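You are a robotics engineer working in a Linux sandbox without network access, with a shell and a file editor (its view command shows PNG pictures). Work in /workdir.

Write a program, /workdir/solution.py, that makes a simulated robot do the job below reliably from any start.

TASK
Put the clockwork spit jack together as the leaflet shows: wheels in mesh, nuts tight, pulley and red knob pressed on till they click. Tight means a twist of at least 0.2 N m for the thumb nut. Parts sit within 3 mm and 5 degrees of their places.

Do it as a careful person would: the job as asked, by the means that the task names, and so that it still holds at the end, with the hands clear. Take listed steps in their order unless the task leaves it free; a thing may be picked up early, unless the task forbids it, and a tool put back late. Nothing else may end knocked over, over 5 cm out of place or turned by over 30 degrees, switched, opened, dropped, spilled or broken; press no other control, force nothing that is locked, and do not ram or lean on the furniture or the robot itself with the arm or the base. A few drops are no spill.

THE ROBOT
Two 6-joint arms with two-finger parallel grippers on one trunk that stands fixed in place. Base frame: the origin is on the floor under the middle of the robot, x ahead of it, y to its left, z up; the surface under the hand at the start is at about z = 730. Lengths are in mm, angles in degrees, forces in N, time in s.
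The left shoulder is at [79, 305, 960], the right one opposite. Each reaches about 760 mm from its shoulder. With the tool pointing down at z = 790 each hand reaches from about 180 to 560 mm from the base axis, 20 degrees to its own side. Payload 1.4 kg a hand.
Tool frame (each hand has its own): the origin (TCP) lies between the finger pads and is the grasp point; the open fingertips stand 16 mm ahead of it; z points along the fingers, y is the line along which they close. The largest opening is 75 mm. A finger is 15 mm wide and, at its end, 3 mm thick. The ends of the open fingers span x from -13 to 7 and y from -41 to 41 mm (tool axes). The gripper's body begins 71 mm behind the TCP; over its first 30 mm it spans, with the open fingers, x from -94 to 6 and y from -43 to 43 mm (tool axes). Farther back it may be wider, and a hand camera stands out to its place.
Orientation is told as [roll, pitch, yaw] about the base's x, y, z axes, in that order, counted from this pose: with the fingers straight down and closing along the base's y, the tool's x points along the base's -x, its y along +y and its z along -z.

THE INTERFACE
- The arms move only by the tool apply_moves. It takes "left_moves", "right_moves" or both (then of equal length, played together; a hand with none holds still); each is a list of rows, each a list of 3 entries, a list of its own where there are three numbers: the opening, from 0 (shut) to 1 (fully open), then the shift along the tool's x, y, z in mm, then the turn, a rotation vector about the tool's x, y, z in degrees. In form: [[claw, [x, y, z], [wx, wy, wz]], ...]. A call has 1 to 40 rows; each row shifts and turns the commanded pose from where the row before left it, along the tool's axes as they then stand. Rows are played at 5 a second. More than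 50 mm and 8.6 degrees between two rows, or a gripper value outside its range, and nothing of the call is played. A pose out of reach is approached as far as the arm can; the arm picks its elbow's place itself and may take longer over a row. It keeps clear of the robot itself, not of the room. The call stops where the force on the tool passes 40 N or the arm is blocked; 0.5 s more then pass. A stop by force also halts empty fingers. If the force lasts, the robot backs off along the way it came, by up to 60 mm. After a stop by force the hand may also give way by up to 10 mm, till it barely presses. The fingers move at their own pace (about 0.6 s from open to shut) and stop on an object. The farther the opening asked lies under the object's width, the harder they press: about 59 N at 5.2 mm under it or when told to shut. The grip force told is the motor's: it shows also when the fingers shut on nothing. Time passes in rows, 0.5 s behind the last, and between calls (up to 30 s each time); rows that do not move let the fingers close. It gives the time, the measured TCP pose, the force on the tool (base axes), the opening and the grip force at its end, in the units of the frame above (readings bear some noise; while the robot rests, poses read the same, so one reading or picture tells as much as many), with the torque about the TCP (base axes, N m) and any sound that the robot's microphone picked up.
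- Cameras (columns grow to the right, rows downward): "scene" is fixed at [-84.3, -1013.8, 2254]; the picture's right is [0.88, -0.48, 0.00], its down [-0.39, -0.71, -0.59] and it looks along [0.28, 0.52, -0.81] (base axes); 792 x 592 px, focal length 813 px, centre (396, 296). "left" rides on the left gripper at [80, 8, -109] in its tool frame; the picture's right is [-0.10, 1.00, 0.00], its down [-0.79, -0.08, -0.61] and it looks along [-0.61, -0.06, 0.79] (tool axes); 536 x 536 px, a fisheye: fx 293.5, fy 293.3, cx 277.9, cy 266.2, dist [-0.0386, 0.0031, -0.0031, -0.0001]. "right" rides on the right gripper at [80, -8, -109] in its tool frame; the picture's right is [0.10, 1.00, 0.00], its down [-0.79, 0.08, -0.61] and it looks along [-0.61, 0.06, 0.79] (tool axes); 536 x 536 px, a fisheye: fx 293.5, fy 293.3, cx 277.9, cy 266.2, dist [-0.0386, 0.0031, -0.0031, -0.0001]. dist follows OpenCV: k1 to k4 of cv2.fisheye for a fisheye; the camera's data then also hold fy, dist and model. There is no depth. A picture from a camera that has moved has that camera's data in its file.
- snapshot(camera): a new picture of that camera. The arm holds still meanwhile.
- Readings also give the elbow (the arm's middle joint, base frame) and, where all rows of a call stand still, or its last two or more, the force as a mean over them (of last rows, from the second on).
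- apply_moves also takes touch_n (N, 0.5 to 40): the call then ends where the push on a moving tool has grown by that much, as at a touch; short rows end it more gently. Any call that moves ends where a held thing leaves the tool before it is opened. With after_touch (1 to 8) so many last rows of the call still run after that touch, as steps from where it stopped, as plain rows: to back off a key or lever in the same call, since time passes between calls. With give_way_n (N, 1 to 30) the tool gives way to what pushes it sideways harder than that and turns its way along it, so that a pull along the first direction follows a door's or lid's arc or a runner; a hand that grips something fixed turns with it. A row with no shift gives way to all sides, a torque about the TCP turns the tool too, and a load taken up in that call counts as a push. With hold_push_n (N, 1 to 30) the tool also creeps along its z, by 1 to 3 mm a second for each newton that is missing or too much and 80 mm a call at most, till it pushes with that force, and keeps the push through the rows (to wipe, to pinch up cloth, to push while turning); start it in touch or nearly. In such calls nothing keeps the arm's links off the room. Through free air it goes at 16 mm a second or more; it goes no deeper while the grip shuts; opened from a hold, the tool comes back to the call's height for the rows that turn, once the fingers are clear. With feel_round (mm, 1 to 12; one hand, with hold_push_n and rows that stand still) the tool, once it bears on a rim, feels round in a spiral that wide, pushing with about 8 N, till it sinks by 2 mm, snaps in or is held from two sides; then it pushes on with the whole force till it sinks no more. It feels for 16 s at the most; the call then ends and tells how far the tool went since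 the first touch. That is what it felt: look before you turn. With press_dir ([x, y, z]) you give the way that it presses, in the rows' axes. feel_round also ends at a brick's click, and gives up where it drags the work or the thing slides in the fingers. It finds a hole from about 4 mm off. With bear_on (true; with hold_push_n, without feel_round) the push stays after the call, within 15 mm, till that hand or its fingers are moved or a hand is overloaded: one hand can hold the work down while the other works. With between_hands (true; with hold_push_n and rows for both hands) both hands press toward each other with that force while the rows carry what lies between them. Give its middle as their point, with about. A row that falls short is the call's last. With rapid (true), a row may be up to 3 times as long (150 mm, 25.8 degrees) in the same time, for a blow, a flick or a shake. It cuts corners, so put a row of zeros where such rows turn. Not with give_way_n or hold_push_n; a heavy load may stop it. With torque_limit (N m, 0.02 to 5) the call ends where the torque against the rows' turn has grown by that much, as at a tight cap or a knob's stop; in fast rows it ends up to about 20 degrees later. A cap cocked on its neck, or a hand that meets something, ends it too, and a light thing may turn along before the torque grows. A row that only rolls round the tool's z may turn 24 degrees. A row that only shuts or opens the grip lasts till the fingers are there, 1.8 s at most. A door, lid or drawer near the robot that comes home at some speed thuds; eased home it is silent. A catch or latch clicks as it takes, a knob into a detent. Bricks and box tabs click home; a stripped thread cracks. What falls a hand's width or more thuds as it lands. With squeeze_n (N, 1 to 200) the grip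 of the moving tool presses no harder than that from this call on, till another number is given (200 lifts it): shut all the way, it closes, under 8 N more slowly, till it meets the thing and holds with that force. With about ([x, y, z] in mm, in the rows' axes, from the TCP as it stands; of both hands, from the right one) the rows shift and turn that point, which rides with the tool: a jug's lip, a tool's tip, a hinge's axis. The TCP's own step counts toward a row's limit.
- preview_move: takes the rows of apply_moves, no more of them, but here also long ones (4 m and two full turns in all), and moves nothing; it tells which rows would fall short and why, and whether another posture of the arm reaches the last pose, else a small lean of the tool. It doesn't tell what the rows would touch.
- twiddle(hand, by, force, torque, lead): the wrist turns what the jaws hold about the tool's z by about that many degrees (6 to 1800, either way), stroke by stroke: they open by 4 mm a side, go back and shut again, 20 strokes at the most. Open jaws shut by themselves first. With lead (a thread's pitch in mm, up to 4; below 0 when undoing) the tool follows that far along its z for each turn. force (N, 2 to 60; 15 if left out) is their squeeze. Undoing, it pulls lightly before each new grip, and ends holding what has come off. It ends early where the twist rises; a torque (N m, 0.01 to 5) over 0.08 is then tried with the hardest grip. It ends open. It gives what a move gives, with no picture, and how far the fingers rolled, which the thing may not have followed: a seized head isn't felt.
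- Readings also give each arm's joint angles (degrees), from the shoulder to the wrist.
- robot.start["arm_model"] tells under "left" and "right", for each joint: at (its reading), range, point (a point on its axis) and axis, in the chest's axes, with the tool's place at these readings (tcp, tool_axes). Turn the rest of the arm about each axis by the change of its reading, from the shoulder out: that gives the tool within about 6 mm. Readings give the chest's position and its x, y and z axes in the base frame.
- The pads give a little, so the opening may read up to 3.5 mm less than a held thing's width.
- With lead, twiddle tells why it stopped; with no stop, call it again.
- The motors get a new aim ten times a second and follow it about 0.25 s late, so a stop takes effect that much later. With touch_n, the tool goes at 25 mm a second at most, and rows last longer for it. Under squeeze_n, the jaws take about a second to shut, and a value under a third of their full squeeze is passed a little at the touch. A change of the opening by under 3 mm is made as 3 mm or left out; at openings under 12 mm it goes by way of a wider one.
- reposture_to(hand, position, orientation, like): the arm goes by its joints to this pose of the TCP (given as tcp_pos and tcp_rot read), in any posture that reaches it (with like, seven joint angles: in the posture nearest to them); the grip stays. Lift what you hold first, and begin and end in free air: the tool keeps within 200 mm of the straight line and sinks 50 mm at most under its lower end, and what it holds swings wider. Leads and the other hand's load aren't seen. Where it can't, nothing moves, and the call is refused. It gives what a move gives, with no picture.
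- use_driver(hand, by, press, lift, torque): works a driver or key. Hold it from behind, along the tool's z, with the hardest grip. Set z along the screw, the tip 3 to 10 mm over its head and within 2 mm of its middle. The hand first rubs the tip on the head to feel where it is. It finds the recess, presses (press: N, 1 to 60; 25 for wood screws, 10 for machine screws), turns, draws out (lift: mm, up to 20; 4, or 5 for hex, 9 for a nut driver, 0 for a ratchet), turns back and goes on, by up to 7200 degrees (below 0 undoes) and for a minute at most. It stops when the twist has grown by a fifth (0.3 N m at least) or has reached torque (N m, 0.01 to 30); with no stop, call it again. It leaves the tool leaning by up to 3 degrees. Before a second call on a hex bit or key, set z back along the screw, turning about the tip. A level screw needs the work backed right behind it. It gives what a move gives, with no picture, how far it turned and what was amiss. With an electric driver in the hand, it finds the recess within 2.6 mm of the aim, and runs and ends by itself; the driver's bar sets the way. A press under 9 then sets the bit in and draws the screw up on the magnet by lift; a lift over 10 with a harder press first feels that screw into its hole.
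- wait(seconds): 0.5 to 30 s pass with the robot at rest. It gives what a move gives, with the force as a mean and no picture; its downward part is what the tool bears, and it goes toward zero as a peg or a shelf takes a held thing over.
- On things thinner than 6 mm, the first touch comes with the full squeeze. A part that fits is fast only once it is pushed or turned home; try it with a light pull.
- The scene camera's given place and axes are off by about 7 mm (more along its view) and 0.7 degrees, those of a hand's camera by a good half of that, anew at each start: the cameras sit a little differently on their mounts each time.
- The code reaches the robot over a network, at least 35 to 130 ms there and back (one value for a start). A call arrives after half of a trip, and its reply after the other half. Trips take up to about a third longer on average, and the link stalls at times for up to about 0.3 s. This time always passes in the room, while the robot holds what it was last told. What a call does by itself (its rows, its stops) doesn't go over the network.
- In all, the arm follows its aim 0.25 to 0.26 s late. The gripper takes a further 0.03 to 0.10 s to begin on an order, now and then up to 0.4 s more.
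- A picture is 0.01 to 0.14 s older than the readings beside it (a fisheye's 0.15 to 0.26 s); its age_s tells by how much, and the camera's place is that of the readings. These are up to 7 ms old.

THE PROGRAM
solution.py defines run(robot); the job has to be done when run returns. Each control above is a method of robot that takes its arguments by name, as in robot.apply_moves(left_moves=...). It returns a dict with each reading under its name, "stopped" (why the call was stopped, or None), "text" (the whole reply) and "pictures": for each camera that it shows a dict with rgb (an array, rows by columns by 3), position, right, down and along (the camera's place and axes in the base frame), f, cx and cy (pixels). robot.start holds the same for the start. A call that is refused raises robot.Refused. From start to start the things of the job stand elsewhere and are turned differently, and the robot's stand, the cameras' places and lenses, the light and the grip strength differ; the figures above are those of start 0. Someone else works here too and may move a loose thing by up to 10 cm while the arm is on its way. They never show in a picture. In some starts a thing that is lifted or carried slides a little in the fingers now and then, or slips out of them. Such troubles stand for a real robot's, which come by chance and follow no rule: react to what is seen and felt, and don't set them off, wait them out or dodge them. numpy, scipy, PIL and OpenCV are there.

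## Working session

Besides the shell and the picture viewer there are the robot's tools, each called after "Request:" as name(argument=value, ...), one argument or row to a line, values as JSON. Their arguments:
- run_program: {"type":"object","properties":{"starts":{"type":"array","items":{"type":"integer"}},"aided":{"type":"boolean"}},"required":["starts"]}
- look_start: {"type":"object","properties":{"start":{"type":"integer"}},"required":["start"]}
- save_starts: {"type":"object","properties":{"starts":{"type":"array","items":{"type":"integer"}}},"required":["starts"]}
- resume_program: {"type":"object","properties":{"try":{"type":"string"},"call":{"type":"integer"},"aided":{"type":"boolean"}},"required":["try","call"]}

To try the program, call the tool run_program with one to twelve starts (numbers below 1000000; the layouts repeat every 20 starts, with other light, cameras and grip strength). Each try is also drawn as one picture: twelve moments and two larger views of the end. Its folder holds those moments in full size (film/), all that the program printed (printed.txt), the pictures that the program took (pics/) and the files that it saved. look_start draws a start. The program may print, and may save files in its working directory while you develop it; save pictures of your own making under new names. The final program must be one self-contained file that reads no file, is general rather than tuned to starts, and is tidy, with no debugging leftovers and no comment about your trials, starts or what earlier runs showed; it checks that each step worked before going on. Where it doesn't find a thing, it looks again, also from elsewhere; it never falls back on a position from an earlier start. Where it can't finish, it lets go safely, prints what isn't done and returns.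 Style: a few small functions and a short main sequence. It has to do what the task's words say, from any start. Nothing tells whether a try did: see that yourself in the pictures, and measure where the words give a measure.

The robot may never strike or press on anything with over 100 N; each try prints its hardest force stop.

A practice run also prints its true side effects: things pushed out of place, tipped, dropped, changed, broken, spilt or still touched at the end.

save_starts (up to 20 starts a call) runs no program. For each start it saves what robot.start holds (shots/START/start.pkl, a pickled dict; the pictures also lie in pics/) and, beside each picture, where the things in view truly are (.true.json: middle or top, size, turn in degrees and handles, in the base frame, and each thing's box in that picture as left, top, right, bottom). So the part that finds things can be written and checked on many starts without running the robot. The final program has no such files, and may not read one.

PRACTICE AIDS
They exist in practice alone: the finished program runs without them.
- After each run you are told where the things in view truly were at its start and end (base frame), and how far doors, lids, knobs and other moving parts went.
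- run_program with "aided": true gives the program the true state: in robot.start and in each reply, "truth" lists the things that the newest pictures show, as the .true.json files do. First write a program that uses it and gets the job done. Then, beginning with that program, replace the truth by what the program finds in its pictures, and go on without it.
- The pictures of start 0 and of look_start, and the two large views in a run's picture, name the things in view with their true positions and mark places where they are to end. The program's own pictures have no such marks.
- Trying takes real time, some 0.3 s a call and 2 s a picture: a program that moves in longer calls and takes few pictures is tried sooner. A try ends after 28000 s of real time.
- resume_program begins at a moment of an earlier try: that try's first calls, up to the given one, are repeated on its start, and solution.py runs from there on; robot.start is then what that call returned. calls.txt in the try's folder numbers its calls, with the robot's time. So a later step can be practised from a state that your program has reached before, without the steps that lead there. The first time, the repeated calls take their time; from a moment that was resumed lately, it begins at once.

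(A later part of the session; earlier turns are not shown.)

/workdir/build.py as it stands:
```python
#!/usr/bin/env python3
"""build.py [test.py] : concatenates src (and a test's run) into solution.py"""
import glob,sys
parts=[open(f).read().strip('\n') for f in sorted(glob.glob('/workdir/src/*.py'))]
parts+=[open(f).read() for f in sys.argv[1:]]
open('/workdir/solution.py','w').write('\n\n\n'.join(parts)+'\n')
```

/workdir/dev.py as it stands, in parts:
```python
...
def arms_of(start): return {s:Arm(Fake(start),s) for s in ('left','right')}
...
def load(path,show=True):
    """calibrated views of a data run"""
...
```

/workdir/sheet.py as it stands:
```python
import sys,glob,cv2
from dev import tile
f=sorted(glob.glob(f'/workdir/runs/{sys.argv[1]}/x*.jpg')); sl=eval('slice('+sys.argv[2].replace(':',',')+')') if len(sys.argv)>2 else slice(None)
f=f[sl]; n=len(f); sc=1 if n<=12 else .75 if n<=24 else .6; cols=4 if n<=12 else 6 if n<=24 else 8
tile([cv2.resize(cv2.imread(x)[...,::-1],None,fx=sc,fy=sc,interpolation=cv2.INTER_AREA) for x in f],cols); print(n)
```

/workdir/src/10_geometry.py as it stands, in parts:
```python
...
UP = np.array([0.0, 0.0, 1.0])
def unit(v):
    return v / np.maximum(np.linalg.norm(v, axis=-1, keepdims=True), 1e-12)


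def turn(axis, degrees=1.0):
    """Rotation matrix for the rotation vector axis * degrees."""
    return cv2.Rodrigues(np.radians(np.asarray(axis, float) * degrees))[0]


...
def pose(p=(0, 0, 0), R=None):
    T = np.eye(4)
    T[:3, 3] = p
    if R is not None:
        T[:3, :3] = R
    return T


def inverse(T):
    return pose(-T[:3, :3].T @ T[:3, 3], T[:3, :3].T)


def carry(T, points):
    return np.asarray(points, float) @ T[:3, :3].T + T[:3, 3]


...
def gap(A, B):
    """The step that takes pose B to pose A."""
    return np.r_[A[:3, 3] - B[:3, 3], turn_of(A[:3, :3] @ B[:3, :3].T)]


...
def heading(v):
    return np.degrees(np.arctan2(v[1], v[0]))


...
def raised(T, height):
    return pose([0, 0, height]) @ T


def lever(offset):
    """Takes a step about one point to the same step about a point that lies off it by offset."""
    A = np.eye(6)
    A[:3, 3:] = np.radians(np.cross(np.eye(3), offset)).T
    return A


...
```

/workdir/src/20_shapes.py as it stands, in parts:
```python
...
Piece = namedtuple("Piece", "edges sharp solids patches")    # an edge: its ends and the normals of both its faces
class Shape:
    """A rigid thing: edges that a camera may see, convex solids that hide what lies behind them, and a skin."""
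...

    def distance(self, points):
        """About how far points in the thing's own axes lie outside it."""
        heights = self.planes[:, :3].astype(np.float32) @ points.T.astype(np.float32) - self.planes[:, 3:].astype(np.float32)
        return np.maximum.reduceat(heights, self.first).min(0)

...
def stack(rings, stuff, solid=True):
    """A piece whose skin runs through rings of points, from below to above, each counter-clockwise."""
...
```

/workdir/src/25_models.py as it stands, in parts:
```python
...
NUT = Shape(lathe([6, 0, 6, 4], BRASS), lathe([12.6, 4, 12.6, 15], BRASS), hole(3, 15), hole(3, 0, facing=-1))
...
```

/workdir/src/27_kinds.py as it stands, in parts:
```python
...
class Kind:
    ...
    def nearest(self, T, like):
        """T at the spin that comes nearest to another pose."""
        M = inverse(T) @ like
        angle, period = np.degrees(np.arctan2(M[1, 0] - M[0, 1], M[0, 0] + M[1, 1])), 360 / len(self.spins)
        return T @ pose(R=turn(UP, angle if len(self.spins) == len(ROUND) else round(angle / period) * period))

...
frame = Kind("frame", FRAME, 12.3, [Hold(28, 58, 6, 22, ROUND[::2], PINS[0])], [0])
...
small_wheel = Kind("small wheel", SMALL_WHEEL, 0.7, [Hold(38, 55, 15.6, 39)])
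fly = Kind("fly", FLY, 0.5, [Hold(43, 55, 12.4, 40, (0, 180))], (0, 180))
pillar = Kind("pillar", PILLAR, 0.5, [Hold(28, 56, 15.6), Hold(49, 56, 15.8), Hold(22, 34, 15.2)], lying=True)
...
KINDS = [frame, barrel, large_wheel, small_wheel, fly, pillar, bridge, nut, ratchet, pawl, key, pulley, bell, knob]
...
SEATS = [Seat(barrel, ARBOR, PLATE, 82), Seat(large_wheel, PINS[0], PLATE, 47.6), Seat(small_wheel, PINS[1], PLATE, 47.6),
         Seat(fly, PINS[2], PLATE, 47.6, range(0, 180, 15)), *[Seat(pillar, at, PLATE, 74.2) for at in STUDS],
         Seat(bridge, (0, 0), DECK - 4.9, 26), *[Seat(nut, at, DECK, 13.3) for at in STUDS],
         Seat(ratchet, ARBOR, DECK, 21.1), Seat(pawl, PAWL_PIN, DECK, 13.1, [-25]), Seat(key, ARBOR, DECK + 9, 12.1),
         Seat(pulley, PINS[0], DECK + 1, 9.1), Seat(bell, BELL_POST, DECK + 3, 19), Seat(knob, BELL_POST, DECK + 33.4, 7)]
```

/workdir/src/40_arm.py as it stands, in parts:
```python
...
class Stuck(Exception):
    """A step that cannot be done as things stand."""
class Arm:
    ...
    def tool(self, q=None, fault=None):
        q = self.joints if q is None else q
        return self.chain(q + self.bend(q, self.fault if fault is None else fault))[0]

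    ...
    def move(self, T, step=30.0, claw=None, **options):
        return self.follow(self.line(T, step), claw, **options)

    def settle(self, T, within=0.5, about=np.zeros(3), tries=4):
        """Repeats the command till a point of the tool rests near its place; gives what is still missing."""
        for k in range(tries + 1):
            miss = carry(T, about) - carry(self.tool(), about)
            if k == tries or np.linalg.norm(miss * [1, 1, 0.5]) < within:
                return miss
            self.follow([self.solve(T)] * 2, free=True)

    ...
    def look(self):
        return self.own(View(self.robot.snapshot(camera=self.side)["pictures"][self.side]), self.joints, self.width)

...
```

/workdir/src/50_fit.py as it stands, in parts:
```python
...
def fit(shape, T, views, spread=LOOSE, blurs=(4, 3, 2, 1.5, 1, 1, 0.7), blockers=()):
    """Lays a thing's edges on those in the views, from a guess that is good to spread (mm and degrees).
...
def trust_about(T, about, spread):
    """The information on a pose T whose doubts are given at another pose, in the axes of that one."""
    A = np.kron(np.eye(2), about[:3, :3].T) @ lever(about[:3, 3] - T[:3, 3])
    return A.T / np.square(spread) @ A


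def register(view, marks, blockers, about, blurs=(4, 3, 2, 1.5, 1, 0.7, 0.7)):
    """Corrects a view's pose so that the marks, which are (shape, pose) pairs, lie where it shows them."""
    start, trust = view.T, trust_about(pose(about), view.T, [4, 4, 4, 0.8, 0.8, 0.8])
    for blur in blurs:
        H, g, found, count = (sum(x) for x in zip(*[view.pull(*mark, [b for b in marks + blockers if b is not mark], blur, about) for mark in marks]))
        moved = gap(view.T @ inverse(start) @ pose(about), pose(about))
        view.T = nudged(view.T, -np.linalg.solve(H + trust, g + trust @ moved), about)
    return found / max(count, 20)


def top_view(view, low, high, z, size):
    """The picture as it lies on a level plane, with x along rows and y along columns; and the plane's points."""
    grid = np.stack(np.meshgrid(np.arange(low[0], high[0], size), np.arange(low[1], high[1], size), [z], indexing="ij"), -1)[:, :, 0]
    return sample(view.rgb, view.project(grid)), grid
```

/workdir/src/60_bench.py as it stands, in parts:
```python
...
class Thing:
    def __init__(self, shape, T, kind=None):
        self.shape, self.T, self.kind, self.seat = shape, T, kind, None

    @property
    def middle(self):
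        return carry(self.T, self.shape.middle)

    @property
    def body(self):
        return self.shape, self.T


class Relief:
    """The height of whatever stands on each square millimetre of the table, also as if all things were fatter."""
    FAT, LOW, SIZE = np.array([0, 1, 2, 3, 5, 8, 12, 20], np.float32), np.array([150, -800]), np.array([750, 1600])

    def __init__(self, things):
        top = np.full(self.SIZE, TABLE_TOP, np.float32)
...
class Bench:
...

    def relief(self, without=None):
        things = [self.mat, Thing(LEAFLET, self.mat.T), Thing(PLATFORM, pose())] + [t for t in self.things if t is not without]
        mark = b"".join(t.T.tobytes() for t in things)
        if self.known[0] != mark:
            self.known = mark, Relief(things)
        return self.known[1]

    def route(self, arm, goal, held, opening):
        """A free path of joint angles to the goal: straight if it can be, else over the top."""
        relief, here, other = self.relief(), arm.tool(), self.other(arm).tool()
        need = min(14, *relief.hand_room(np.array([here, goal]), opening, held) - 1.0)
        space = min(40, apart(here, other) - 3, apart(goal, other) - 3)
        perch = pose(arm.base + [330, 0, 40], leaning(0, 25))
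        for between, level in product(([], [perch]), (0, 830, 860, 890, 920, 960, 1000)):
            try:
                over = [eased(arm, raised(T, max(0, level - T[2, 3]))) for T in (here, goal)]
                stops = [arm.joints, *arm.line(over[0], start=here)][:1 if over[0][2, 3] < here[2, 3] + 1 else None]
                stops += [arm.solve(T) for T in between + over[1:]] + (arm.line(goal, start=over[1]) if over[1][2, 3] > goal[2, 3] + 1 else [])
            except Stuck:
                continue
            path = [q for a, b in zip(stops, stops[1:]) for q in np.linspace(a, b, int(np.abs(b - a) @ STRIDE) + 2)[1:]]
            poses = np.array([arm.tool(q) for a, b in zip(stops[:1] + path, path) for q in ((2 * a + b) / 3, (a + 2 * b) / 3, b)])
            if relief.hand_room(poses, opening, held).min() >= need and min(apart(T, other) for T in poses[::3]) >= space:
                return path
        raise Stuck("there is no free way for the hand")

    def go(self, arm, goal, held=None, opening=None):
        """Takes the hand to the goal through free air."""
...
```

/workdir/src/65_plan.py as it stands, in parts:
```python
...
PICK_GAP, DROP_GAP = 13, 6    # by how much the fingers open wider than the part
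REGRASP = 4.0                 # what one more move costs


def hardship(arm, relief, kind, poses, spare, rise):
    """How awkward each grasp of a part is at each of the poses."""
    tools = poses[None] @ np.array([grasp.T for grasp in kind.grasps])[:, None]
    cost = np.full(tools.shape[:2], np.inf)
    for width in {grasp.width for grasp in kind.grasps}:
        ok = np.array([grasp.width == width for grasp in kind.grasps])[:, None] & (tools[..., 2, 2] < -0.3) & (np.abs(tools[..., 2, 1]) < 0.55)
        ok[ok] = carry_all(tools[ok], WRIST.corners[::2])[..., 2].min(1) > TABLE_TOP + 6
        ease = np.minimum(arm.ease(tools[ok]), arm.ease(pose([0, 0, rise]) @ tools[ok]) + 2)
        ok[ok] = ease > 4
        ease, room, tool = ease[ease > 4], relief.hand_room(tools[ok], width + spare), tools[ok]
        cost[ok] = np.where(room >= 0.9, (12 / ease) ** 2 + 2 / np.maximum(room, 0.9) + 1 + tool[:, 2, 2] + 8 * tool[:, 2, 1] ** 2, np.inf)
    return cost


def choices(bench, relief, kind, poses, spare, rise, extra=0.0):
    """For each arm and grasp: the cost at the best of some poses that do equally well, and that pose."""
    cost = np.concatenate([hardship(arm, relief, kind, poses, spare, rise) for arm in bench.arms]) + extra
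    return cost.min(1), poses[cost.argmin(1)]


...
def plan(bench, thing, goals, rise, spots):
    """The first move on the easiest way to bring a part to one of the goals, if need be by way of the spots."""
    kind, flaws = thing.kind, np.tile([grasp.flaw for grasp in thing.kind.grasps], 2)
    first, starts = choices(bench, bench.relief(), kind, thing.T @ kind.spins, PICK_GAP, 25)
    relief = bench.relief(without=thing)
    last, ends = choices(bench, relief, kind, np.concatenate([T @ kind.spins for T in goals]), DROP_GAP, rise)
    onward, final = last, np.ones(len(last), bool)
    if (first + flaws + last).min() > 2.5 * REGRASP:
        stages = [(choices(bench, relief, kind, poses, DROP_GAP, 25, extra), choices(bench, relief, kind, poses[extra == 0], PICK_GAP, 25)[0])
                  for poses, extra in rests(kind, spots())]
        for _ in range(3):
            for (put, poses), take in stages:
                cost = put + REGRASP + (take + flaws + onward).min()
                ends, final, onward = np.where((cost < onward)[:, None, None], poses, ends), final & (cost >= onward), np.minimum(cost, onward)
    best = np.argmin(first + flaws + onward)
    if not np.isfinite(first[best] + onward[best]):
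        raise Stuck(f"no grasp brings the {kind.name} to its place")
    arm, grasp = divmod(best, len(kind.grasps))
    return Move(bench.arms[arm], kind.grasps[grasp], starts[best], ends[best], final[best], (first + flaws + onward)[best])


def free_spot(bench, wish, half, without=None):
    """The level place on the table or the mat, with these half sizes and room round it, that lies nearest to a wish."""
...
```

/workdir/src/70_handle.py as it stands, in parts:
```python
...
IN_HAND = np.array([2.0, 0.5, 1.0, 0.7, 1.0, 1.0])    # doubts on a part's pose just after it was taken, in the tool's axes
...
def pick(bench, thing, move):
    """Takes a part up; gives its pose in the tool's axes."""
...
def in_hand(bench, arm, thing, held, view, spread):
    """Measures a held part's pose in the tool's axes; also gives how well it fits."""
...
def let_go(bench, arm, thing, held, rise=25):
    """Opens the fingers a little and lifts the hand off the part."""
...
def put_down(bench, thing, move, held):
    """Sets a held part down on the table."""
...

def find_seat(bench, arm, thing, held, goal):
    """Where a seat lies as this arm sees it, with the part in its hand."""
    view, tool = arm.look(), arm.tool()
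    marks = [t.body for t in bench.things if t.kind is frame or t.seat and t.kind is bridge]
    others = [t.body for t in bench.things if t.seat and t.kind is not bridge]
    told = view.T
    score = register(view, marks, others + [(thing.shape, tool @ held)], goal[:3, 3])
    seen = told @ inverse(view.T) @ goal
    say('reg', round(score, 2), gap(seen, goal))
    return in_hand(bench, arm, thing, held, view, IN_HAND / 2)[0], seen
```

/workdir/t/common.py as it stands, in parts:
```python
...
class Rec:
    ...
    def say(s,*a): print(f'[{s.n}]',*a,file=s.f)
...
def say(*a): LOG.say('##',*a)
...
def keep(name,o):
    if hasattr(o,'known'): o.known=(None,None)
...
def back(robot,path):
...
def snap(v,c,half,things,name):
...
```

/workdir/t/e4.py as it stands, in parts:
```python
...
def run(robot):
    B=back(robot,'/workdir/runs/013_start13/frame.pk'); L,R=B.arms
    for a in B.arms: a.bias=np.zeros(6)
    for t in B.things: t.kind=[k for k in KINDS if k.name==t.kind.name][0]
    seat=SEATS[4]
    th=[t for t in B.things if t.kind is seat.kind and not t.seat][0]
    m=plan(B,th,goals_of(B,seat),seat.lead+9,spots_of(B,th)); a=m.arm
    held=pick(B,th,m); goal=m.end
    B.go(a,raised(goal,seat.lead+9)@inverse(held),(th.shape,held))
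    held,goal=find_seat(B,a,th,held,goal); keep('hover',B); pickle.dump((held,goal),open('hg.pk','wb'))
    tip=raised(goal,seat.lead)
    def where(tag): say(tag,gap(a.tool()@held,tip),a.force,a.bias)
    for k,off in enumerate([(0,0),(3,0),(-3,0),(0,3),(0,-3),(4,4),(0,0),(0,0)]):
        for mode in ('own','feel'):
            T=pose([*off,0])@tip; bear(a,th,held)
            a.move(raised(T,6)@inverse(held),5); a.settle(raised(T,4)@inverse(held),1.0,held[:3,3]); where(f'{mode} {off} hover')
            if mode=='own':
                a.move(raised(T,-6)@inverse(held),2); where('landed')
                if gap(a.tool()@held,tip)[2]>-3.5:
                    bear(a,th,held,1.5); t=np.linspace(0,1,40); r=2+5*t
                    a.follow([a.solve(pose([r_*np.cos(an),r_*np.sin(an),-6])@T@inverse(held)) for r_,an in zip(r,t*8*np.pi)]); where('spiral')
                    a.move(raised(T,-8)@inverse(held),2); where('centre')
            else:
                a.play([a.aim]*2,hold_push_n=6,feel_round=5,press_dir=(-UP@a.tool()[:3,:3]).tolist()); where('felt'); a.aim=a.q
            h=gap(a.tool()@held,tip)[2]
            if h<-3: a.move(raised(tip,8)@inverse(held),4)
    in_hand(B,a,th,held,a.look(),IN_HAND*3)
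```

```bash
cd /workdir && grep -E "##|feel" runs/015_start13/log.txt | sed -E "s/'press_dir.*\}//" | cut -c1-330; python3 sheet.py 015_start13
```

```text
[71] ## pick pillar left 0.6 [-0.3  1.4  0.   0.  -0.   0.2]
[75] ## at [0.8 1.  0.2] [-0.  -0.3 -0.   0.1 -0.2 -0. ]
[78] ## in hand 0.51 [-0.3 -0.1  0.1  0.1 -0.2 -0.1]
[80] ## reg 0.63 [-0.6  1.  -1.2  0.4  0.1  0.1]
[80] ## in hand 0.58 [-0.1  0.   0.  -0.  -0.  -0. ]
[80] ## checkpoint hover
[85] ## own (0, 0) hover [-1.5 -0.3  3.6  0.1  0.1 -0.1] [ 0.9 -0.1  0.2] [-0.1 -0.1 -0.3  0.2 -0.1 -0. ]
[86] ## landed [-1.4 -0.4 -1.4 -0.3  0.2 -0.1] [-0.2 -0.1  4.6] [-0.1 -0.1 -0.3  0.2 -0.1 -0. ]
[87] ## spiral [ 2.1 -0.2 -8.5 -0.3  1.1 -0.1] [ 0.8 -2.3 -1.7] [-0.1 -0.1 -0.3  0.2 -0.1 -0. ]
[88] ## centre [ 0.8 -0.4 -8.7 -0.4  0.2  0.1] [ 2.2 -2.  -1.1] [-0.1 -0.1 -0.3  0.2 -0.1 -0. ]
[94] ## feel (0, 0) hover [-0.1  0.1  4.1  0.1 -0.  -0.1] [-0.9 -0.1 -1.7] [-0.1 -0.1 -0.4  0.2 -0.  -0. ]
[95] apply l 2 {'hold_push_n': 6, 'feel_round': 5,  [343.6, 91.1, 834.0] F [-3.8, -0.5, 6.5] M [0.08, 0.02, 0.04] w 14.0 58.1 the left tool went since the first touch: [0.2, 0.5, 0.2]
[95] ## felt [ 11.2  -7.7 -31.7  -2.7  -1.4  -1.1] [-3.8 -0.5  6.5] [-0.1 -0.1 -0.4  0.2 -0.  -0. ]
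[101] ## own (3, 0) hover [ 4.7  1.6  0.9  0.4 -0.  -0.1] [ 2.1 -0.9 -0.3] [ 0.2 -1.4 -0.5  1.4 -2.   0.5]
[102] ## landed [ 3.   2.2 -1.8  0.5  0.2  0.1] [0.3 0.  7.5] [ 0.2 -1.4 -0.5  1.4 -2.   0.5]
[103] ## spiral [ 9.4  1.4 -1.1 -0.4  0.4 -0.1] [ 2.  -1.5  4.9] [ 0.2 -1.4 -0.5  1.4 -2.   0.5]
[104] ## centre [ 8.8  1.4 -1.6  0.1 -0.8  0.2] [ 1.8 -0.9  6.7] [ 0.2 -1.4 -0.5  1.4 -2.   0.5]
[109] ## feel (3, 0) hover [1.5 1.8 1.4 0.6 0.4 0.2] [-2.2  1.8 -0.4] [ 0.2 -1.8 -0.8  1.7 -2.   0.4]
[110] apply l 2 {'hold_push_n': 6, 'feel_round': 5,  [334.2, 92.6, 837.6] F [0.7, -0.2, -0.5] M [-0.13, -0.04, 0.01] w 14.0 58.3 the left tool went since the first touch: [0.0, -3.6, -26.5] | stopped in row 2 (left hand): it sank and bears again, or is held from two sides; the commanded pose is now the measured one
[110] ## felt [  1.3  -0.6 -27.3   2.2   1.   -0.1] [ 0.7 -0.2 -0.5] [ 0.2 -1.8 -0.8  1.7 -2.   0.4]
[116] ## own (-3, 0) hover [-5.1 -1.6  4.1 -0.5  0.6  0. ] [ 0.9 -1.5  0. ] [ 0.2 -0.6 -0.4  0.7 -0.1  0.2]
[117] ## landed [-3.  -1.5 -1.2 -0.4  0.1  0.1] [ 1.6 -0.7  4.4] [ 0.2 -0.6 -0.4  0.7 -0.1  0.2]
[118] ## spiral [ 1.9 -1.3 -4.6 -0.2  0.3 -0.2] [ 0.9 -2.2 -1. ] [ 0.2 -0.6 -0.4  0.7 -0.1  0.2]
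[119] ## centre [ 0.5 -1.8 -4.2 -0.  -0.7 -0. ] [ 2.5 -0.7 -0.4] [ 0.2 -0.6 -0.4  0.7 -0.1  0.2]
[125] ## feel (-3, 0) hover [-3.4 -2.6  5.  -0.1 -0.3 -0.2] [-0.3  0.3 -0.4] [-0.1 -0.3 -0.3  0.6 -0.1  0.1]
[126] apply l 2 {'hold_push_n': 6, 'feel_round': 5,  [331.3, 95.8, 863.7] F [-3.3, 0.9, 6.6] M [0.01, -0.02, 0.03] w 14.0 58.0 the left tool went since the first touch: [1.3, 1.1, 0.2]
[126] ## felt [-3.  -2.6 -1.8 -1.8  0.8 -0.3] [-3.3  0.9  6.6] [-0.1 -0.3 -0.3  0.6 -0.1  0.1]
[131] ## own (0, 3) hover [ 2.   4.   1.6  0.3 -0.2  0. ] [-0.6  0.  -1.1] [ 0.1 -1.  -0.3  1.4 -1.3  0.3]
[132] ## landed [ 1.8  3.7 -1.8  0.4 -0.   0.1] [-0.5  0.4  8.6] [ 0.1 -1.  -0.3  1.4 -1.3  0.3]
[133] ## spiral [ 3.   4.  -1.4 -0.   1.  -0.3] [ 0.4 -0.4  7. ] [ 0.1 -1.  -0.3  1.4 -1.3  0.3]
[134] ## centre [ 2.2  3.7 -2.  -0.3 -0.3 -0.1] [ 1.3 -0.2  8.2] [ 0.1 -1.  -0.3  1.4 -1.3  0.3]
[139] ## feel (0, 3) hover [ 1.2  2.4  2.9  0.  -0.2  0.2] [-0.8 -0.4 -0.8] [ 0.1 -1.4 -0.3  1.7 -1.6  0.3]
[140] apply l 2 {'hold_push_n': 6, 'feel_round': 5,  [343.0, 97.3, 863.8] F [-2.7, 1.5, 6.1] M [0.02, 0.13, 0.02] w 14.0 57.7 the left tool went since the first touch: [1.4, 0.8, 0.0]
[140] ## felt [ 9.1 -1.9 -1.9 -3.1 -0.1  0.6] [-2.7  1.5  6.1] [ 0.1 -1.4 -0.3  1.7 -1.6  0.3]
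[145] ## own (0, -3) hover [-0.3 -2.6  3.3  0.1  0.1  0. ] [ 0.5 -0.7 -1.5] [ 0.1 -1.5 -0.6  2.2 -1.7  0.3]
[146] ## landed [ 0.1 -1.8 -9.6  0.4  0.4  0.1] [ 0.2 -1.   0.8] [ 0.1 -1.5 -0.6  2.2 -1.7  0.3]
[152] ## feel (0, -3) hover [-1.2 -2.9  3.4  0.1  0.4 -0.1] [ 0.  -1.2 -1.5] [ 0.1 -1.9 -0.7  2.  -2.   0.5]
[153] apply l 2 {'hold_push_n': 6, 'feel_round': 5,  [339.9, 91.4, 864.1] F [-3.2, 1.3, 6.3] M [0.05, 0.06, -0.01] w 14.0 58.0 the left tool went since the first touch: [1.2, 1.0, 0.2]
[153] ## felt [ 6.6 -7.4 -1.6 -2.6 -0.3  0.2] [-3.2  1.3  6.3] [ 0.1 -1.9 -0.7  2.  -2.   0.5]
[158] ## own (4, 4) hover [ 5.1  3.1  6.1 -0.3 -0.4 -0. ] [-0.5 -0.6 -1.2] [ 0.1 -1.9 -0.7  2.3 -1.7  0.5]
[159] ## landed [ 5.4  3.8 -1.8 -0.2  0.1  0. ] [-1.2  0.2  2.7] [ 0.1 -1.9 -0.7  2.3 -1.7  0.5]
[160] ## spiral [ 8.4  8.4 -9.9  0.5  1.   0.3] [-0.4  0.  -2.1] [ 0.1 -1.9 -0.7  2.3 -1.7  0.5]
[161] ## centre [  6.5   7.2 -10.7   0.6   0.    0.5] [ 2.   0.5 -0.5] [ 0.1 -1.9 -0.7  2.3 -1.7  0.5]
[166] ## feel (4, 4) hover [ 4.6  3.8  4.7  0.   0.1 -0.2] [ 2.1 -1.6 -0.3] [ 0.2 -2.3 -0.3  2.  -1.6  0.5]
[167] apply l 2 {'hold_push_n': 6, 'feel_round': 5,  [342.7, 100.7, 863.4] F [-3.6, 2.0, 6.8] M [-0.02, 0.08, 0.0] w 14.0 58.0 the left tool went since the first touch: [1.2, 1.3, -0.1]
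[167] ## felt [ 8.9  2.3 -2.7 -2.2 -0.5 -1.1] [-3.6  2.   6.8] [ 0.2 -2.3 -0.3  2.  -1.6  0.5]
[169] ## own (0, 0) hover [ 0.1 -0.2  3.9 -0.1 -0.2 -0.3] [-1.7  0.3 -0.9] [ 0.2 -2.2 -0.4  2.2 -1.6  0.7]
[170] ## landed [ 1.2 -0.5 -7.6 -0.2 -0.2  0.3] [-0.3 -0.6 -0.3] [ 0.2 -2.2 -0.4  2.2 -1.6  0.7]
[172] ## feel (0, 0) hover [0.2 0.3 4.9 0.  0.1 0. ] [ 0.1  0.9 -0.5] [ 0.2 -2.2 -0.4  2.2 -1.6  0.7]
[173] apply l 2 {'hold_push_n': 6, 'feel_round': 5,  [340.9, 95.0, 863.5] F [-3.2, 1.3, 7.5] M [0.02, 0.06, 0.04] w 14.0 58.0 the left tool went since the first touch: [1.3, 1.2, 0.0]
[173] ## felt [ 6.9 -3.4 -2.1 -2.1  0.3 -0.9] [-3.2  1.3  7.5] [ 0.2 -2.2 -0.4  2.2 -1.6  0.7]
[176] ## own (0, 0) hover [ 0.   0.2  3.7  0.1 -0.   0.4] [ 1.2 -0.6 -0.6] [ 0.2 -2.2 -0.4  2.2 -1.6  0.6]
[177] ## landed [-0.   1.1 -1.3  0.1  0.3  0.1] [ 1.  -1.1  7.9] [ 0.2 -2.2 -0.4  2.2 -1.6  0.6]
[178] ## spiral [ 2.4 -0.1 -8.1 -0.5  0.9  0.3] [ 2.6 -3.1 -1. ] [ 0.2 -2.2 -0.4  2.2 -1.6  0.6]
[179] ## centre [ 1.2 -0.1 -8.6 -0.1 -0.2  0.5] [ 1.7 -1.8 -0.5] [ 0.2 -2.2 -0.4  2.2 -1.6  0.6]
[182] ## feel (0, 0) hover [-0.5  0.3  4.   0.1  0.2 -0.2] [-0.3 -1.   1.4] [ 0.2 -2.3 -0.4  2.1 -1.5  0.7]
[183] apply l 2 {'hold_push_n': 6, 'feel_round': 5,  [334.0, 99.5, 863.3] F [-3.7, 0.8, 7.2] M [-0.04, 0.04, -0.01] w 14.0 57.6 the left tool went since the first touch: [1.1, 1.2, 0.0]
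[183] ## felt [-0.9  1.4 -2.1 -1.5  1.2 -0.6] [-3.7  0.8  7.2] [ 0.2 -2.3 -0.4  2.1 -1.5  0.7]
[184] ## in hand 0.52 [ 0.1  0.2  0.  -0.4  0.2 -0.2]
4
```

View /workdir/v/m.png

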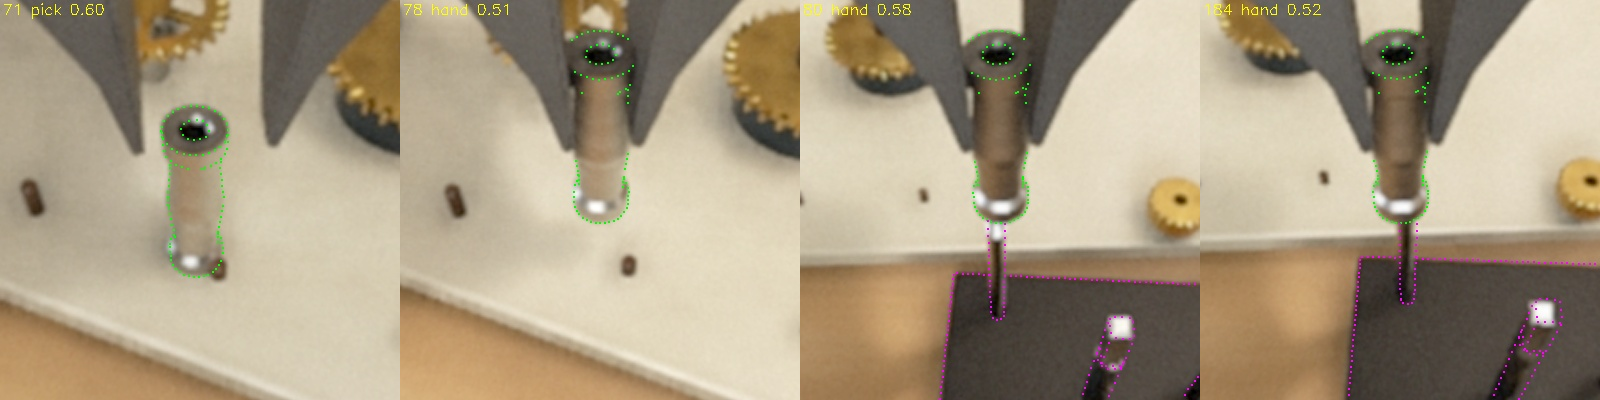

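```bash
cd /workdir
python3 - <<'E'
s=open('src/20_shapes.py').read()
s=s.replace('''    def distance(self, points):''','''    def placed(self, T):
        """The thing as a piece of a larger one."""
        edges = self.edges @ T[:3, :3].T + np.outer([1, 1, 0, 0], T[:3, 3])
        solids = zip(np.split(self.planes * [1, 1, 1, -1] @ inverse(T) * [1, 1, 1, -1], self.first[1:]), self.stuff)
        return Piece(edges, self.sharp, list(solids), carry(T, self.patches))

    def distance(self, points):''')
open('src/20_shapes.py','w').write(s)
s=open('src/50_fit.py').read()
a=s.index('def register'); b=s.index('def top_view'); s=s[:a]+s[b:]
open('src/50_fit.py','w').write(s)
s=open('src/70_handle.py').read()
s=s[:s.index('def find_seat')].rstrip()+'\n'
open('src/70_handle.py','w').write(s)
s=open('src/27_kinds.py').read()
open('src/27_kinds.py','w').write(s)
s=open('src/60_bench.py').read()
s=s.replace('''    def relief(self, without=None):''','''    @property
    def seated(self):
        return [thing for thing in self.things if thing.seat]

    def jack(self):
        """The frame and what sits on it, as one shape."""
        return Shape(*[thing.shape.placed(inverse(self.frame.T) @ thing.T) for thing in [self.frame, *self.seated]])

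    def move_jack(self, T):
        shift = level(T, self.frame.T[2, 3]) @ inverse(self.frame.T)
        for thing in [self.frame, *self.seated]:
            thing.T = shift @ thing.T

    def relief(self, without=None):''')
s=s.replace("for between, level in product","for between, height in product").replace("max(0, level - T[2, 3])","max(0, height - T[2, 3])")
open('src/60_bench.py','w').write(s)
s=open('src/10_geometry.py').read()
s=s.replace('''def lever(''','''def level(T, height):
    return pose([*T[:2, 3], height], turn(UP, heading(T[:3, 0])))


def lever(''')
open('src/10_geometry.py','w').write(s)
s=open('src/65_plan.py').read()
s=s.replace("def hardship(arm, relief, kind, poses, spare, rise):","def hardship(arm, relief, kind, poses, spare, rise, upright):")
s=s.replace("""        cost[ok] = np.where(room >= 0.9, (12 / ease) ** 2 + 2 / np.maximum(room, 0.9) + 1 + tool[:, 2, 2] + 8 * tool[:, 2, 1] ** 2, np.inf)""",
"""        aslant = 1 - (tool[:, 2, :3] @ TO_WRIST) ** 2
        cost[ok] = np.where(room >= 0.9, (12 / ease) ** 2 + 2 / np.maximum(room, 0.9) + upright * aslant + 8 * tool[:, 2, 1] ** 2, np.inf)""")
s=s.replace("def choices(bench, relief, kind, poses, spare, rise, extra=0.0):","def choices(bench, relief, kind, poses, spare, rise, extra=0.0, upright=1.0):")
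s=s.replace("hardship(arm, relief, kind, poses, spare, rise) for","hardship(arm, relief, kind, poses, spare, rise, upright) for")
s=s.replace("for T in goals]), DROP_GAP, rise)","for T in goals]), DROP_GAP, rise, upright=1 if kind is frame else 25)")
s=s.replace("REGRASP = 4.0 ","TO_WRIST = unit(np.array([-44.0, 0, -215]))    # a push along this line doesn't bend the wrist\nREGRASP = 4.0 ")
open('src/65_plan.py','w').write(s)
E
cat > src/75_seat.py <<'E'
# ---------------------------------------------------------------- putting parts on their pegs

CATCH = 1.6    # how far off a peg's tip a bore still slips over it


def seat_pose(frame_pose, seat, yaw=0.0):
    return frame_pose @ pose([*seat.at, seat.height], turn(UP, yaw))


def find_jack(bench, view, blockers=()):
    """The frame's pose as one view shows it."""
    trust = trust_about(bench.frame.T, view.T, [1.5, 1.5, 1.5, 0.3, 0.3, 0.3])
    spread = np.linalg.inv(trust) + np.diag(np.square([5, 5, 0, 0, 0, 3]))
    T, score, _ = fit(bench.jack(), bench.frame.T, [view], np.linalg.inv(spread), (6, 4, 3, 2, 1.5, 1, 1, 0.7, 0.7), blockers)
    say('jack', round(score, 2), gap(T, bench.frame.T))
    bench.move_jack(T)
    return T


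def hover(bench, arm, thing, held, goal, lead):
    """Hangs a held part over its peg; gives its pose in the tool's axes and the pose it is to end in."""
    place = inverse(bench.frame.T) @ goal
    bench.go(arm, raised(goal, lead + 9) @ inverse(held), (thing.shape, held))
    view = arm.look()
    goal = find_jack(bench, view, [(thing.shape, arm.tool() @ held)]) @ place
    held = in_hand(bench, arm, thing, held, view, IN_HAND / 2)[0]
    return held, thing.kind.nearest(goal, arm.tool() @ held)


def steer(arm, held, goal, offset, step=3.0):
    """Moves a held part toward an offset from its goal; gives the offset that it gets to."""
    arm.move(pose(offset) @ goal @ inverse(held), step)
    return (arm.tool() @ held - goal)[:3, 3]


def tap_in(arm, held, tip):
    """Taps a part on its peg's tip, each time at the likeliest place not yet tried, till it slips over it."""
    grid = np.stack(np.meshgrid(*[np.arange(-6, 6.1, 0.5)] * 2), -1)
    odds, rim = 1 / (1 + (grid ** 2).sum(-1) / 8) ** 3, 0.0
    for _ in range(20):
        wish = grid.reshape(-1, 2)[cv2.GaussianBlur(odds, (0, 0), 2).argmax()]
        steer(arm, held, tip, [*wish, rim + 4])
        arm.settle(pose([*wish, rim + 3]) @ tip @ inverse(held), 1.0, held[:3, 3], 2)
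        at = steer(arm, held, tip, [*wish, rim - 5], 2)
        if at[2] < rim - 2:
            at = steer(arm, held, tip, [*at[:2], rim - 8], 2)
        say('tap', wish, at, arm.force)
        if at[2] < min(rim, 0) - 4 and np.linalg.norm(at[:2]) < 6:
            return at
        rim = np.clip(at[2], -3, 3)
        odds *= 1 - 0.9 * np.exp(-((grid - at[:2]) ** 2).sum(-1) ** 2 / CATCH ** 4)
    raise Stuck("the part doesn't find its peg")


def slide_home(arm, held, goal, at):
    """Lowers a part along its peg, turning it to and fro where it catches."""
    for twist in (0, 8, -8, 16, -16, 0):
        turned = goal @ pose(R=turn(UP, twist))
        for height in np.r_[np.arange(at[2] - 12, 6, -12), -4]:
            at = steer(arm, held, turned, [*at[:2] * 0.7, height])
            say('slide', twist, height, at, arm.force)
            if at[2] > height + 4:
                break
        if at[2] < 1.5:
            return
    raise Stuck("the part doesn't go home")
E
cat > t/e5.py <<'E'
def goals_of(B,seat): return [seat_pose(B.frame.T,seat,y) for y in seat.yaws]
def spots_of(B,thing): return lambda:[free_spot(B,np.array([320,y]),np.array([50,50]),thing) for y in (270,-270)]
def refresh(B):
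    for t in B.things: t.kind=[k for k in KINDS if k.name==t.kind.name][0]
def fetch(B,seat):
    th=min([t for t in B.things if t.kind is seat.kind and not t.seat],key=lambda t:getattr(t,'tilt',0))
    while True:
        m=plan(B,th,goals_of(B,seat),seat.lead+9,spots_of(B,th)); a=m.arm; say('plan',th.kind.name,a.side,round(m.cost,1),m.final,m.grasp.T[:3,2],m.grasp.T[:3,3])
        held=pick(B,th,m)
        if m.final: break
        put_down(B,th,m,held)
    held,goal=hover(B,a,th,held,m.end,seat.lead); return a,th,held,goal
def done(B,a,th,held,goal,seat):
    say('end',gap(a.tool()@held,goal)); let_go(B,a,th,held,30); th.seat=seat; th.T=seat_pose(B.frame.T,seat,heading((inverse(B.frame.T)@th.T)[:3,0]) if len(th.kind.spins)>1 else seat.yaws[0])
    v=a.look(); snap(v,th.middle,max(45,th.shape.radius+10),[th.body],'done')
def run(robot):
    B=back(robot,'/workdir/runs/013_start13/frame.pk'); L,R=B.arms; refresh(B)
    for a in B.arms: a.bias=np.zeros(6)
    for k,seat in enumerate(SEATS[:8]):
        a,th,held,goal=fetch(B,seat)
        at=tap_in(a,held,raised(goal,seat.lead)); slide_home(a,held,goal,at+seat.lead*UP)
        done(B,a,th,held,goal,seat); keep(f's{k}',B)
E
python3 build.py t/common.py t/e5.py; python3 - <<'E'
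from dev import *
T=pose([3,4,5],turn([1,2,3],20)); S=Shape(NUT.placed(T)); p=np.random.randn(5,3)*10
print(S.distance(carry(T,p)),NUT.distance(p))
st=pickle.load(open('shots/13/start.pkl','rb')); a=arms_of(st)['left']; print(carry(inverse(a.tip),a.pivots))
E
```

```text
[ 8.26 10.69 -1.27  6.91  8.  ] [ 8.26 10.69 -1.27  6.91  8.  ]
[[ 229.35 -128.24  100.67]
 [ 210.98 -119.52   59.96]
 [ 182.3  -104.48 -202.05]
 [ -43.8     0.38 -240.25]
 [ -79.83   16.67 -166.29]
 [ -43.97    0.06 -130.95]]
```

Request:
resume_program(
  try="013_start13",
  call=69,
  aided=true,
)

```text
start 13: the program crashed; ended at 340 s after 78 calls; force stops 0; side effects: none; picture: runs/016_start13/film.png
truly, at the start (base frame, mm): jack frame middle [506.0, -23.0, 790.0], turned -90.0 degrees; spring barrel middle [489.0, 155.0, 769.0], turned -90.0 degrees; large wheel middle [469.0, 247.0, 777.0], turned -90.0 degrees; small wheel middle [584.0, 221.0, 769.0], turned 133.0 degrees; fan fly middle [416.0, 355.0, 769.0], turned 105.0 degrees; steel pillar middle [401.0, 202.0, 770.0], turned 177.0 degrees; steel pillar middle [460.0, 414.0, 770.0], turned 67.0 degrees; steel pillar middle [474.0, 335.0, 770.0], turned -135.0 degrees; brass bridge middle [534.0, -349.0, 776.0], turned -90.0 degrees; ratchet middle [557.0, 315.0, 746.0], turned -61.0 degrees; steel pawl middle [555.0, 374.0, 746.0], turned 53.0 degrees; winding key middle [426.0, -473.0, 751.0], turned -156.0 degrees; bronze bell middle [466.0, -193.0, 757.0], turned -90.0 degrees; thumb nut middle [359.0, -430.0, 740.0], turned -80.0 degrees; thumb nut middle [358.0, -108.0, 740.0], turned 75.0 degrees; thumb nut middle [383.0, 22.0, 749.0], turned -4.0 degrees
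truly, at the end (base frame, mm): jack frame middle [293.0, 18.0, 778.0], turned -94.0 degrees; spring barrel middle [297.0, 71.0, 771.0], turned -63.0 degrees; large wheel middle [303.0, 30.0, 779.0], turned -116.0 degrees; small wheel middle [285.0, 0.0, 770.0], turned 26.0 degrees; fan fly middle [416.0, 355.0, 769.0], turned 113.0 degrees; steel pillar middle [401.0, 202.0, 770.0], turned 177.0 degrees; steel pillar middle [460.0, 414.0, 770.0], turned 67.0 degrees; steel pillar middle [474.0, 335.0, 770.0], turned -135.0 degrees; brass bridge middle [534.0, -349.0, 776.0], turned -90.0 degrees; ratchet middle [557.0, 315.0, 746.0], turned -61.0 degrees; steel pawl middle [555.0, 374.0, 746.0], turned 53.0 degrees; winding key middle [426.0, -473.0, 751.0], turned -156.0 degrees; bronze bell middle [466.0, -193.0, 757.0], turned -90.0 degrees; thumb nut middle [359.0, -430.0, 740.0], turned -80.0 degrees; thumb nut middle [358.0, -108.0, 740.0], turned 75.0 degrees; thumb nut middle [383.0, 22.0, 749.0], turned -4.0 degrees
Traceback (most recent call last):
  File "solution.py", line 1237, in run
    a,th,held,goal=fetch(B,seat)
                   ~~~~~^^^^^^^^
  File "solution.py", line 1226, in fetch
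    held=pick(B,th,m)
  File "solution.py", line 1028, in pick
    raise Stuck(f"the fingers missed the {kind.name}")
<run_path>.Stuck: the fingers missed the fly
```

```bash
cd /workdir && grep -E "##" runs/016_start13/log.txt | cut -c1-200; tail -5 runs/016_start13/log.txt | cut -c1-200; python3 sheet.py 016_start13
```

```text
[69] ## plan spring barrel left 9.8 True [-0.3  0.  -0.9] [ 5.6  0.  54.2]
[72] ## pick spring barrel left 0.62 [-0.1  0.8  0.7 -0.1 -0.2  0.4]
[76] ## at [0.1 0.3 0.3] [-0.1 -0.3  0.   0.  -0.1  0.1]
[79] ## in hand 0.66 [-0.4  0.3 -0.8 -0.3 -0.1 -0.2]
[81] ## jack 0.7 [-1.2  0.5  1.  -0.2  0.  -0.5]
[81] ## in hand 0.61 [ 0.6  0.1 -0.5 -0.1  0.2 -0.1]
[85] ## tap [0. 0.] [ 0.1 -0.3 -8. ] [ 0.4 -1.1 -1.3]
[86] ## slide 0 62.0071040967714 [-0.  -0.1 62.5] [ 0.1  0.3 -1.5]
[87] ## slide 0 50.0071040967714 [ 0.  -0.1 50.4] [ 1.2 -1.9 -1.1]
[88] ## slide 0 38.0071040967714 [ 0.1 -0.1 38.1] [-0.2 -1.3 -1.6]
[89] ## slide 0 26.0071040967714 [ 0.  -0.2 27. ] [-0.6 -1.  -1.4]
[90] ## slide 0 14.0071040967714 [-0.2 -0.3 13.6] [ 0.7 -0.5 -2.1]
[91] ## slide 0 -4.0 [0.1 0.3 0.5] [-1.1 -0.1  2. ]
[91] ## end [0.1 0.3 0.5 0.3 0.1 0. ]
[95] ## checkpoint s0
[95] ## plan large wheel left 1.6 True [ 0.2  0.  -1. ] [-1.3  0.  51.9]
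[97] ## pick large wheel left 0.48 [-1.6  1.7 -0.2  0.1 -0.  -0.6]
[102] ## at [ 0.   1.5 -0.7] [-0.  -0.2  0.4 -0.1 -0.   0.1]
[105] ## in hand 0.47 [ 0.2  0.4 -0.6 -0.4 -0.1  0.1]
[107] ## jack 0.6 [ 0.5 -1.1 -1.2 -0.1  0.1  0.4]
[107] ## in hand 0.31 [-0.   0.   0.1 -0.1 -0.   0.1]
[112] ## tap [0. 0.] [-0.4  0.4 -9.3] [-0.3 -0.1  0. ]
[113] ## slide 0 26.305941462791544 [-0.6  0.2 26.7] [-0.9 -0.3  0.7]
[114] ## slide 0 14.305941462791544 [-0.7  0.5 12.8] [ 0.   1.8 -1.3]
[115] ## slide 0 -4.0 [-0.3  0.1  7. ] [-0.9  0.4  9.6]
[116] ## slide 8 -4.0 [-0.9 -0.1  1.4] [-1.6  1.5  4.6]
[116] ## end [-0.9 -0.1  1.4 -0.4  0.3  8.1]
[120] ## checkpoint s1
[120] ## plan small wheel left 2.3 True [ 0.3  0.  -0.9] [-1.6  0.  58.4]
[122] ## pick small wheel left 0.36 [-1.6  1.1 -0.2  0.  -0.   1.3]
[124] ## at [-1.2 -0.3 -1. ] [-0.  -0.5  0.8 -0.5 -0.1  0.1]
[127] ## in hand 0.43 [-0.2 -0.2  0.4  0.1  0.2 -0. ]
[129] ## jack 0.48 [ 1.2 -1.   0.5 -0.3 -0.4 -0.1]
[129] ## in hand 0.3 [-0.1 -0.2  0.1  0.2  0.1 -0.1]
[132] ## tap [0. 0.] [-0.6  0.5 -8.1] [ 2.  -1.3 -1.5]
[133] ## slide 0 27.529978898327478 [-0.8  0.4 26.4] [-0.9 -0.7  0.5]
[134] ## slide 0 15.529978898327478 [-0.7  0.2 13.8] [-0.1  0.3  0.4]
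[135] ## slide 0 -4.0 [-0.7 -0.   0.2] [0.  0.6 5.9]
[135] ## end [-0.7 -0.   0.2 -0.   0.1  0.1]
[139] ## checkpoint s2
[139] ## plan fly left 2.2 True [ 0.2  0.  -1. ] [-1.3  0.  58.9]
[142] ## pick fly left 0.51 [-0.1  3.3  0.1 -0.  -0.1 -0.1]
[144] ## at [ 1.  -0.2  0.5] [ 0.1 -0.6  0.7 -0.3 -0.1  0.2]
[144] apply l 3  [416.6, 355.5, 800.4] F [-0.5, 0.1, 1.2] M [0.04, 0.02, -0.04] w 25.9 0.1 
[144] ## at [ 1.  -0.2  0.5] [ 0.1 -0.6  0.7 -0.3 -0.1  0.2]
[145] apply l 1 {'squeeze_n': 60} [416.7, 355.2, 800.3] F [-0.4, 0.4, 4.2] M [-0.05, -0.01, -0.05] w 19.8 58.2 
[146] apply l 1  [416.0, 354.8, 797.8] F [0.2, 0.8, -0.5] M [-0.01, 0.02, 0.02] w 25.7 0.2 
[147] apply l 2  [416.4, 356.5, 832.7] F [0.6, -0.4, -2.0] M [0.03, -0.02, 0.03] w 25.7 0.0 
13
```

View /workdir/v/m.png

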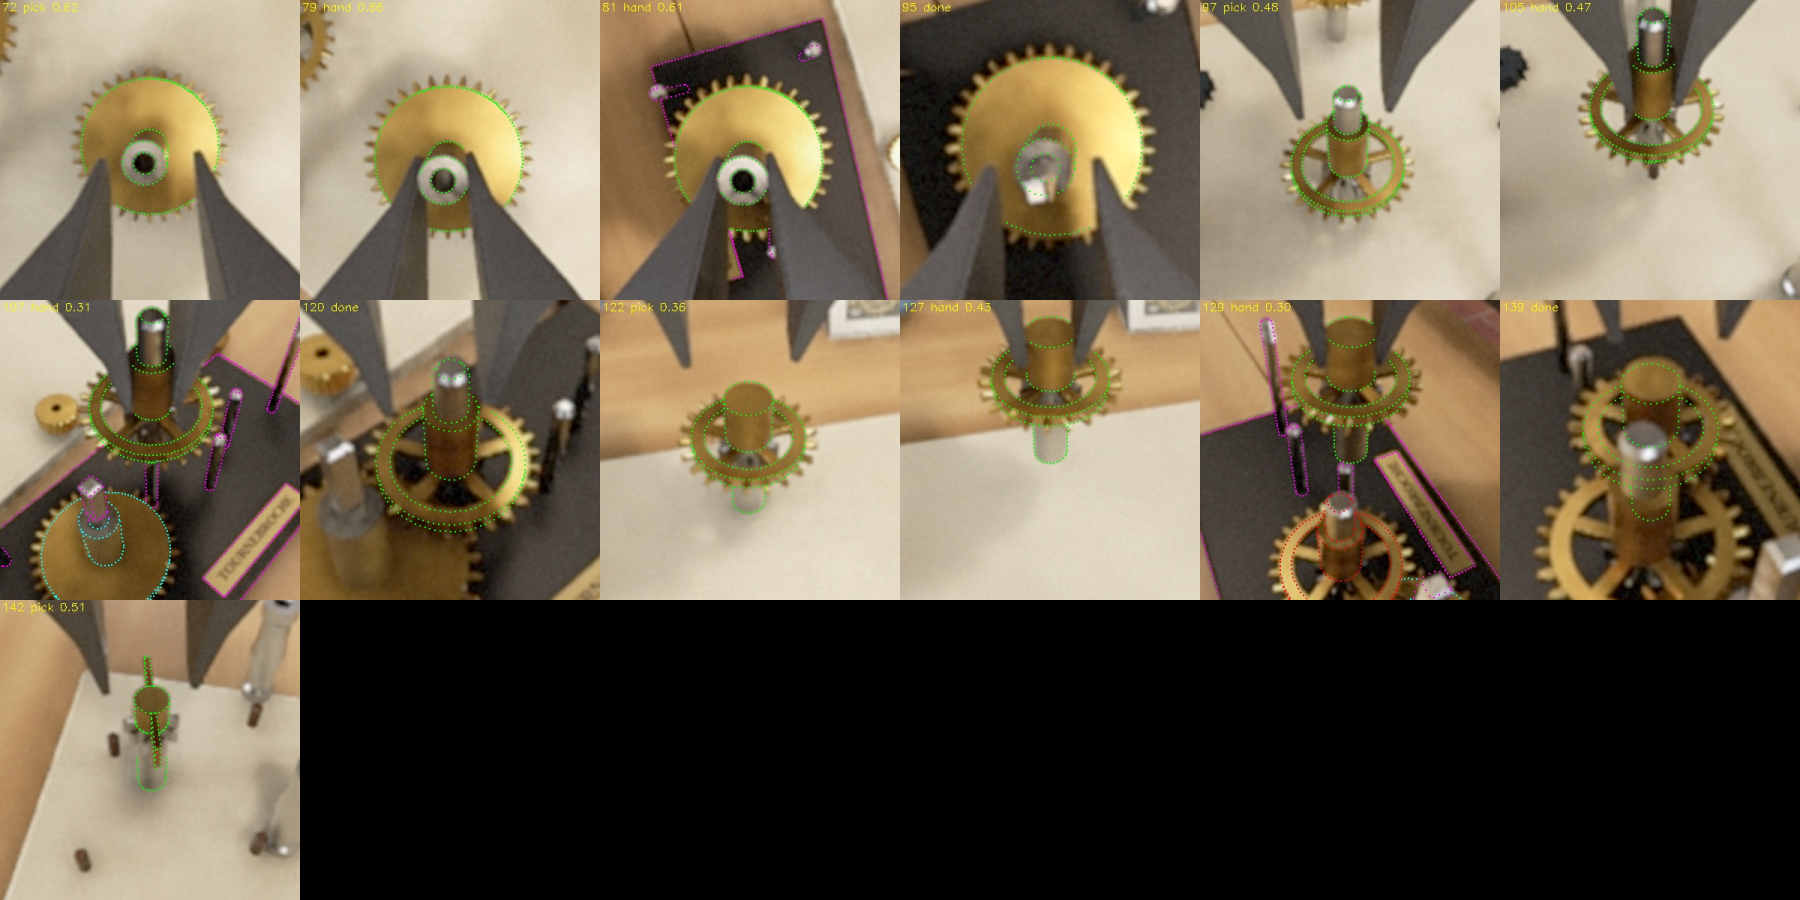

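```bash
cd /workdir && sed -i 's/Hold(43, 55, 12.4, 40, (0, 180))/Hold(43, 55, 12.4, 43.5, (0, 180))/' src/27_kinds.py && python3 - <<'E'
s=open('t/e5.py').read()
s=s[:s.index('def run')]
open('t/e5.py','w').write(s)
open('t/e6.py','w').write('''
def run(robot):
    B=back(robot,'/workdir/runs/016_start13/s2.pk'); L,R=B.arms; refresh(B)
    for k,seat in list(enumerate(SEATS))[3:8]:
        a,th,held,goal=fetch(B,seat)
        at=tap_in(a,held,raised(goal,seat.lead)); slide_home(a,held,goal,at+seat.lead*UP)
        done(B,a,th,held,goal,seat); keep(f's{k}',B)
''')
E
python3 build.py t/common.py t/e5.py t/e6.py
```

```text
(no output)
```

Request:
resume_program(
  try="016_start13",
  call=139,
  aided=true,
)

```text
start 13: the program ran to its end; ended at 566 s after 142 calls; force stops 0; side effects: none; picture: runs/017_start13/film.png
truly, at the start (base frame, mm): jack frame middle [506.0, -23.0, 790.0], turned -90.0 degrees; spring barrel middle [489.0, 155.0, 769.0], turned -90.0 degrees; large wheel middle [469.0, 247.0, 777.0], turned -90.0 degrees; small wheel middle [584.0, 221.0, 769.0], turned 133.0 degrees; fan fly middle [416.0, 355.0, 769.0], turned 105.0 degrees; steel pillar middle [401.0, 202.0, 770.0], turned 177.0 degrees; steel pillar middle [460.0, 414.0, 770.0], turned 67.0 degrees; steel pillar middle [474.0, 335.0, 770.0], turned -135.0 degrees; brass bridge middle [534.0, -349.0, 776.0], turned -90.0 degrees; ratchet middle [557.0, 315.0, 746.0], turned -61.0 degrees; steel pawl middle [555.0, 374.0, 746.0], turned 53.0 degrees; winding key middle [426.0, -473.0, 751.0], turned -156.0 degrees; bronze bell middle [466.0, -193.0, 757.0], turned -90.0 degrees; thumb nut middle [359.0, -430.0, 740.0], turned -80.0 degrees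; thumb nut middle [358.0, -108.0, 740.0], turned 75.0 degrees; thumb nut middle [383.0, 22.0, 749.0], turned -4.0 degrees
truly, at the end (base frame, mm): jack frame middle [293.0, 18.0, 778.0], turned -94.0 degrees; spring barrel middle [297.0, 71.0, 771.0], turned -63.0 degrees; large wheel middle [303.0, 30.0, 779.0], turned -116.0 degrees; small wheel middle [285.0, 0.0, 770.0], turned 27.0 degrees; fan fly middle [294.0, -30.0, 771.0], turned 43.0 degrees; steel pillar middle [339.0, 102.0, 771.0], turned -177.0 degrees; steel pillar middle [260.0, 109.0, 771.0], turned -15.0 degrees; steel pillar middle [286.0, -72.0, 771.0], turned 87.0 degrees; brass bridge middle [293.0, 17.0, 822.0], turned -94.0 degrees; ratchet middle [557.0, 315.0, 746.0], turned -61.0 degrees; steel pawl middle [555.0, 374.0, 746.0], turned 53.0 degrees; winding key middle [426.0, -473.0, 751.0], turned -156.0 degrees; bronze bell middle [466.0, -193.0, 757.0], turned -90.0 degrees; thumb nut middle [359.0, -430.0, 740.0], turned -80.0 degrees; thumb nut middle [358.0, -108.0, 740.0], turned 75.0 degrees; thumb nut middle [383.0, 22.0, 749.0], turned -4.0 degrees
```

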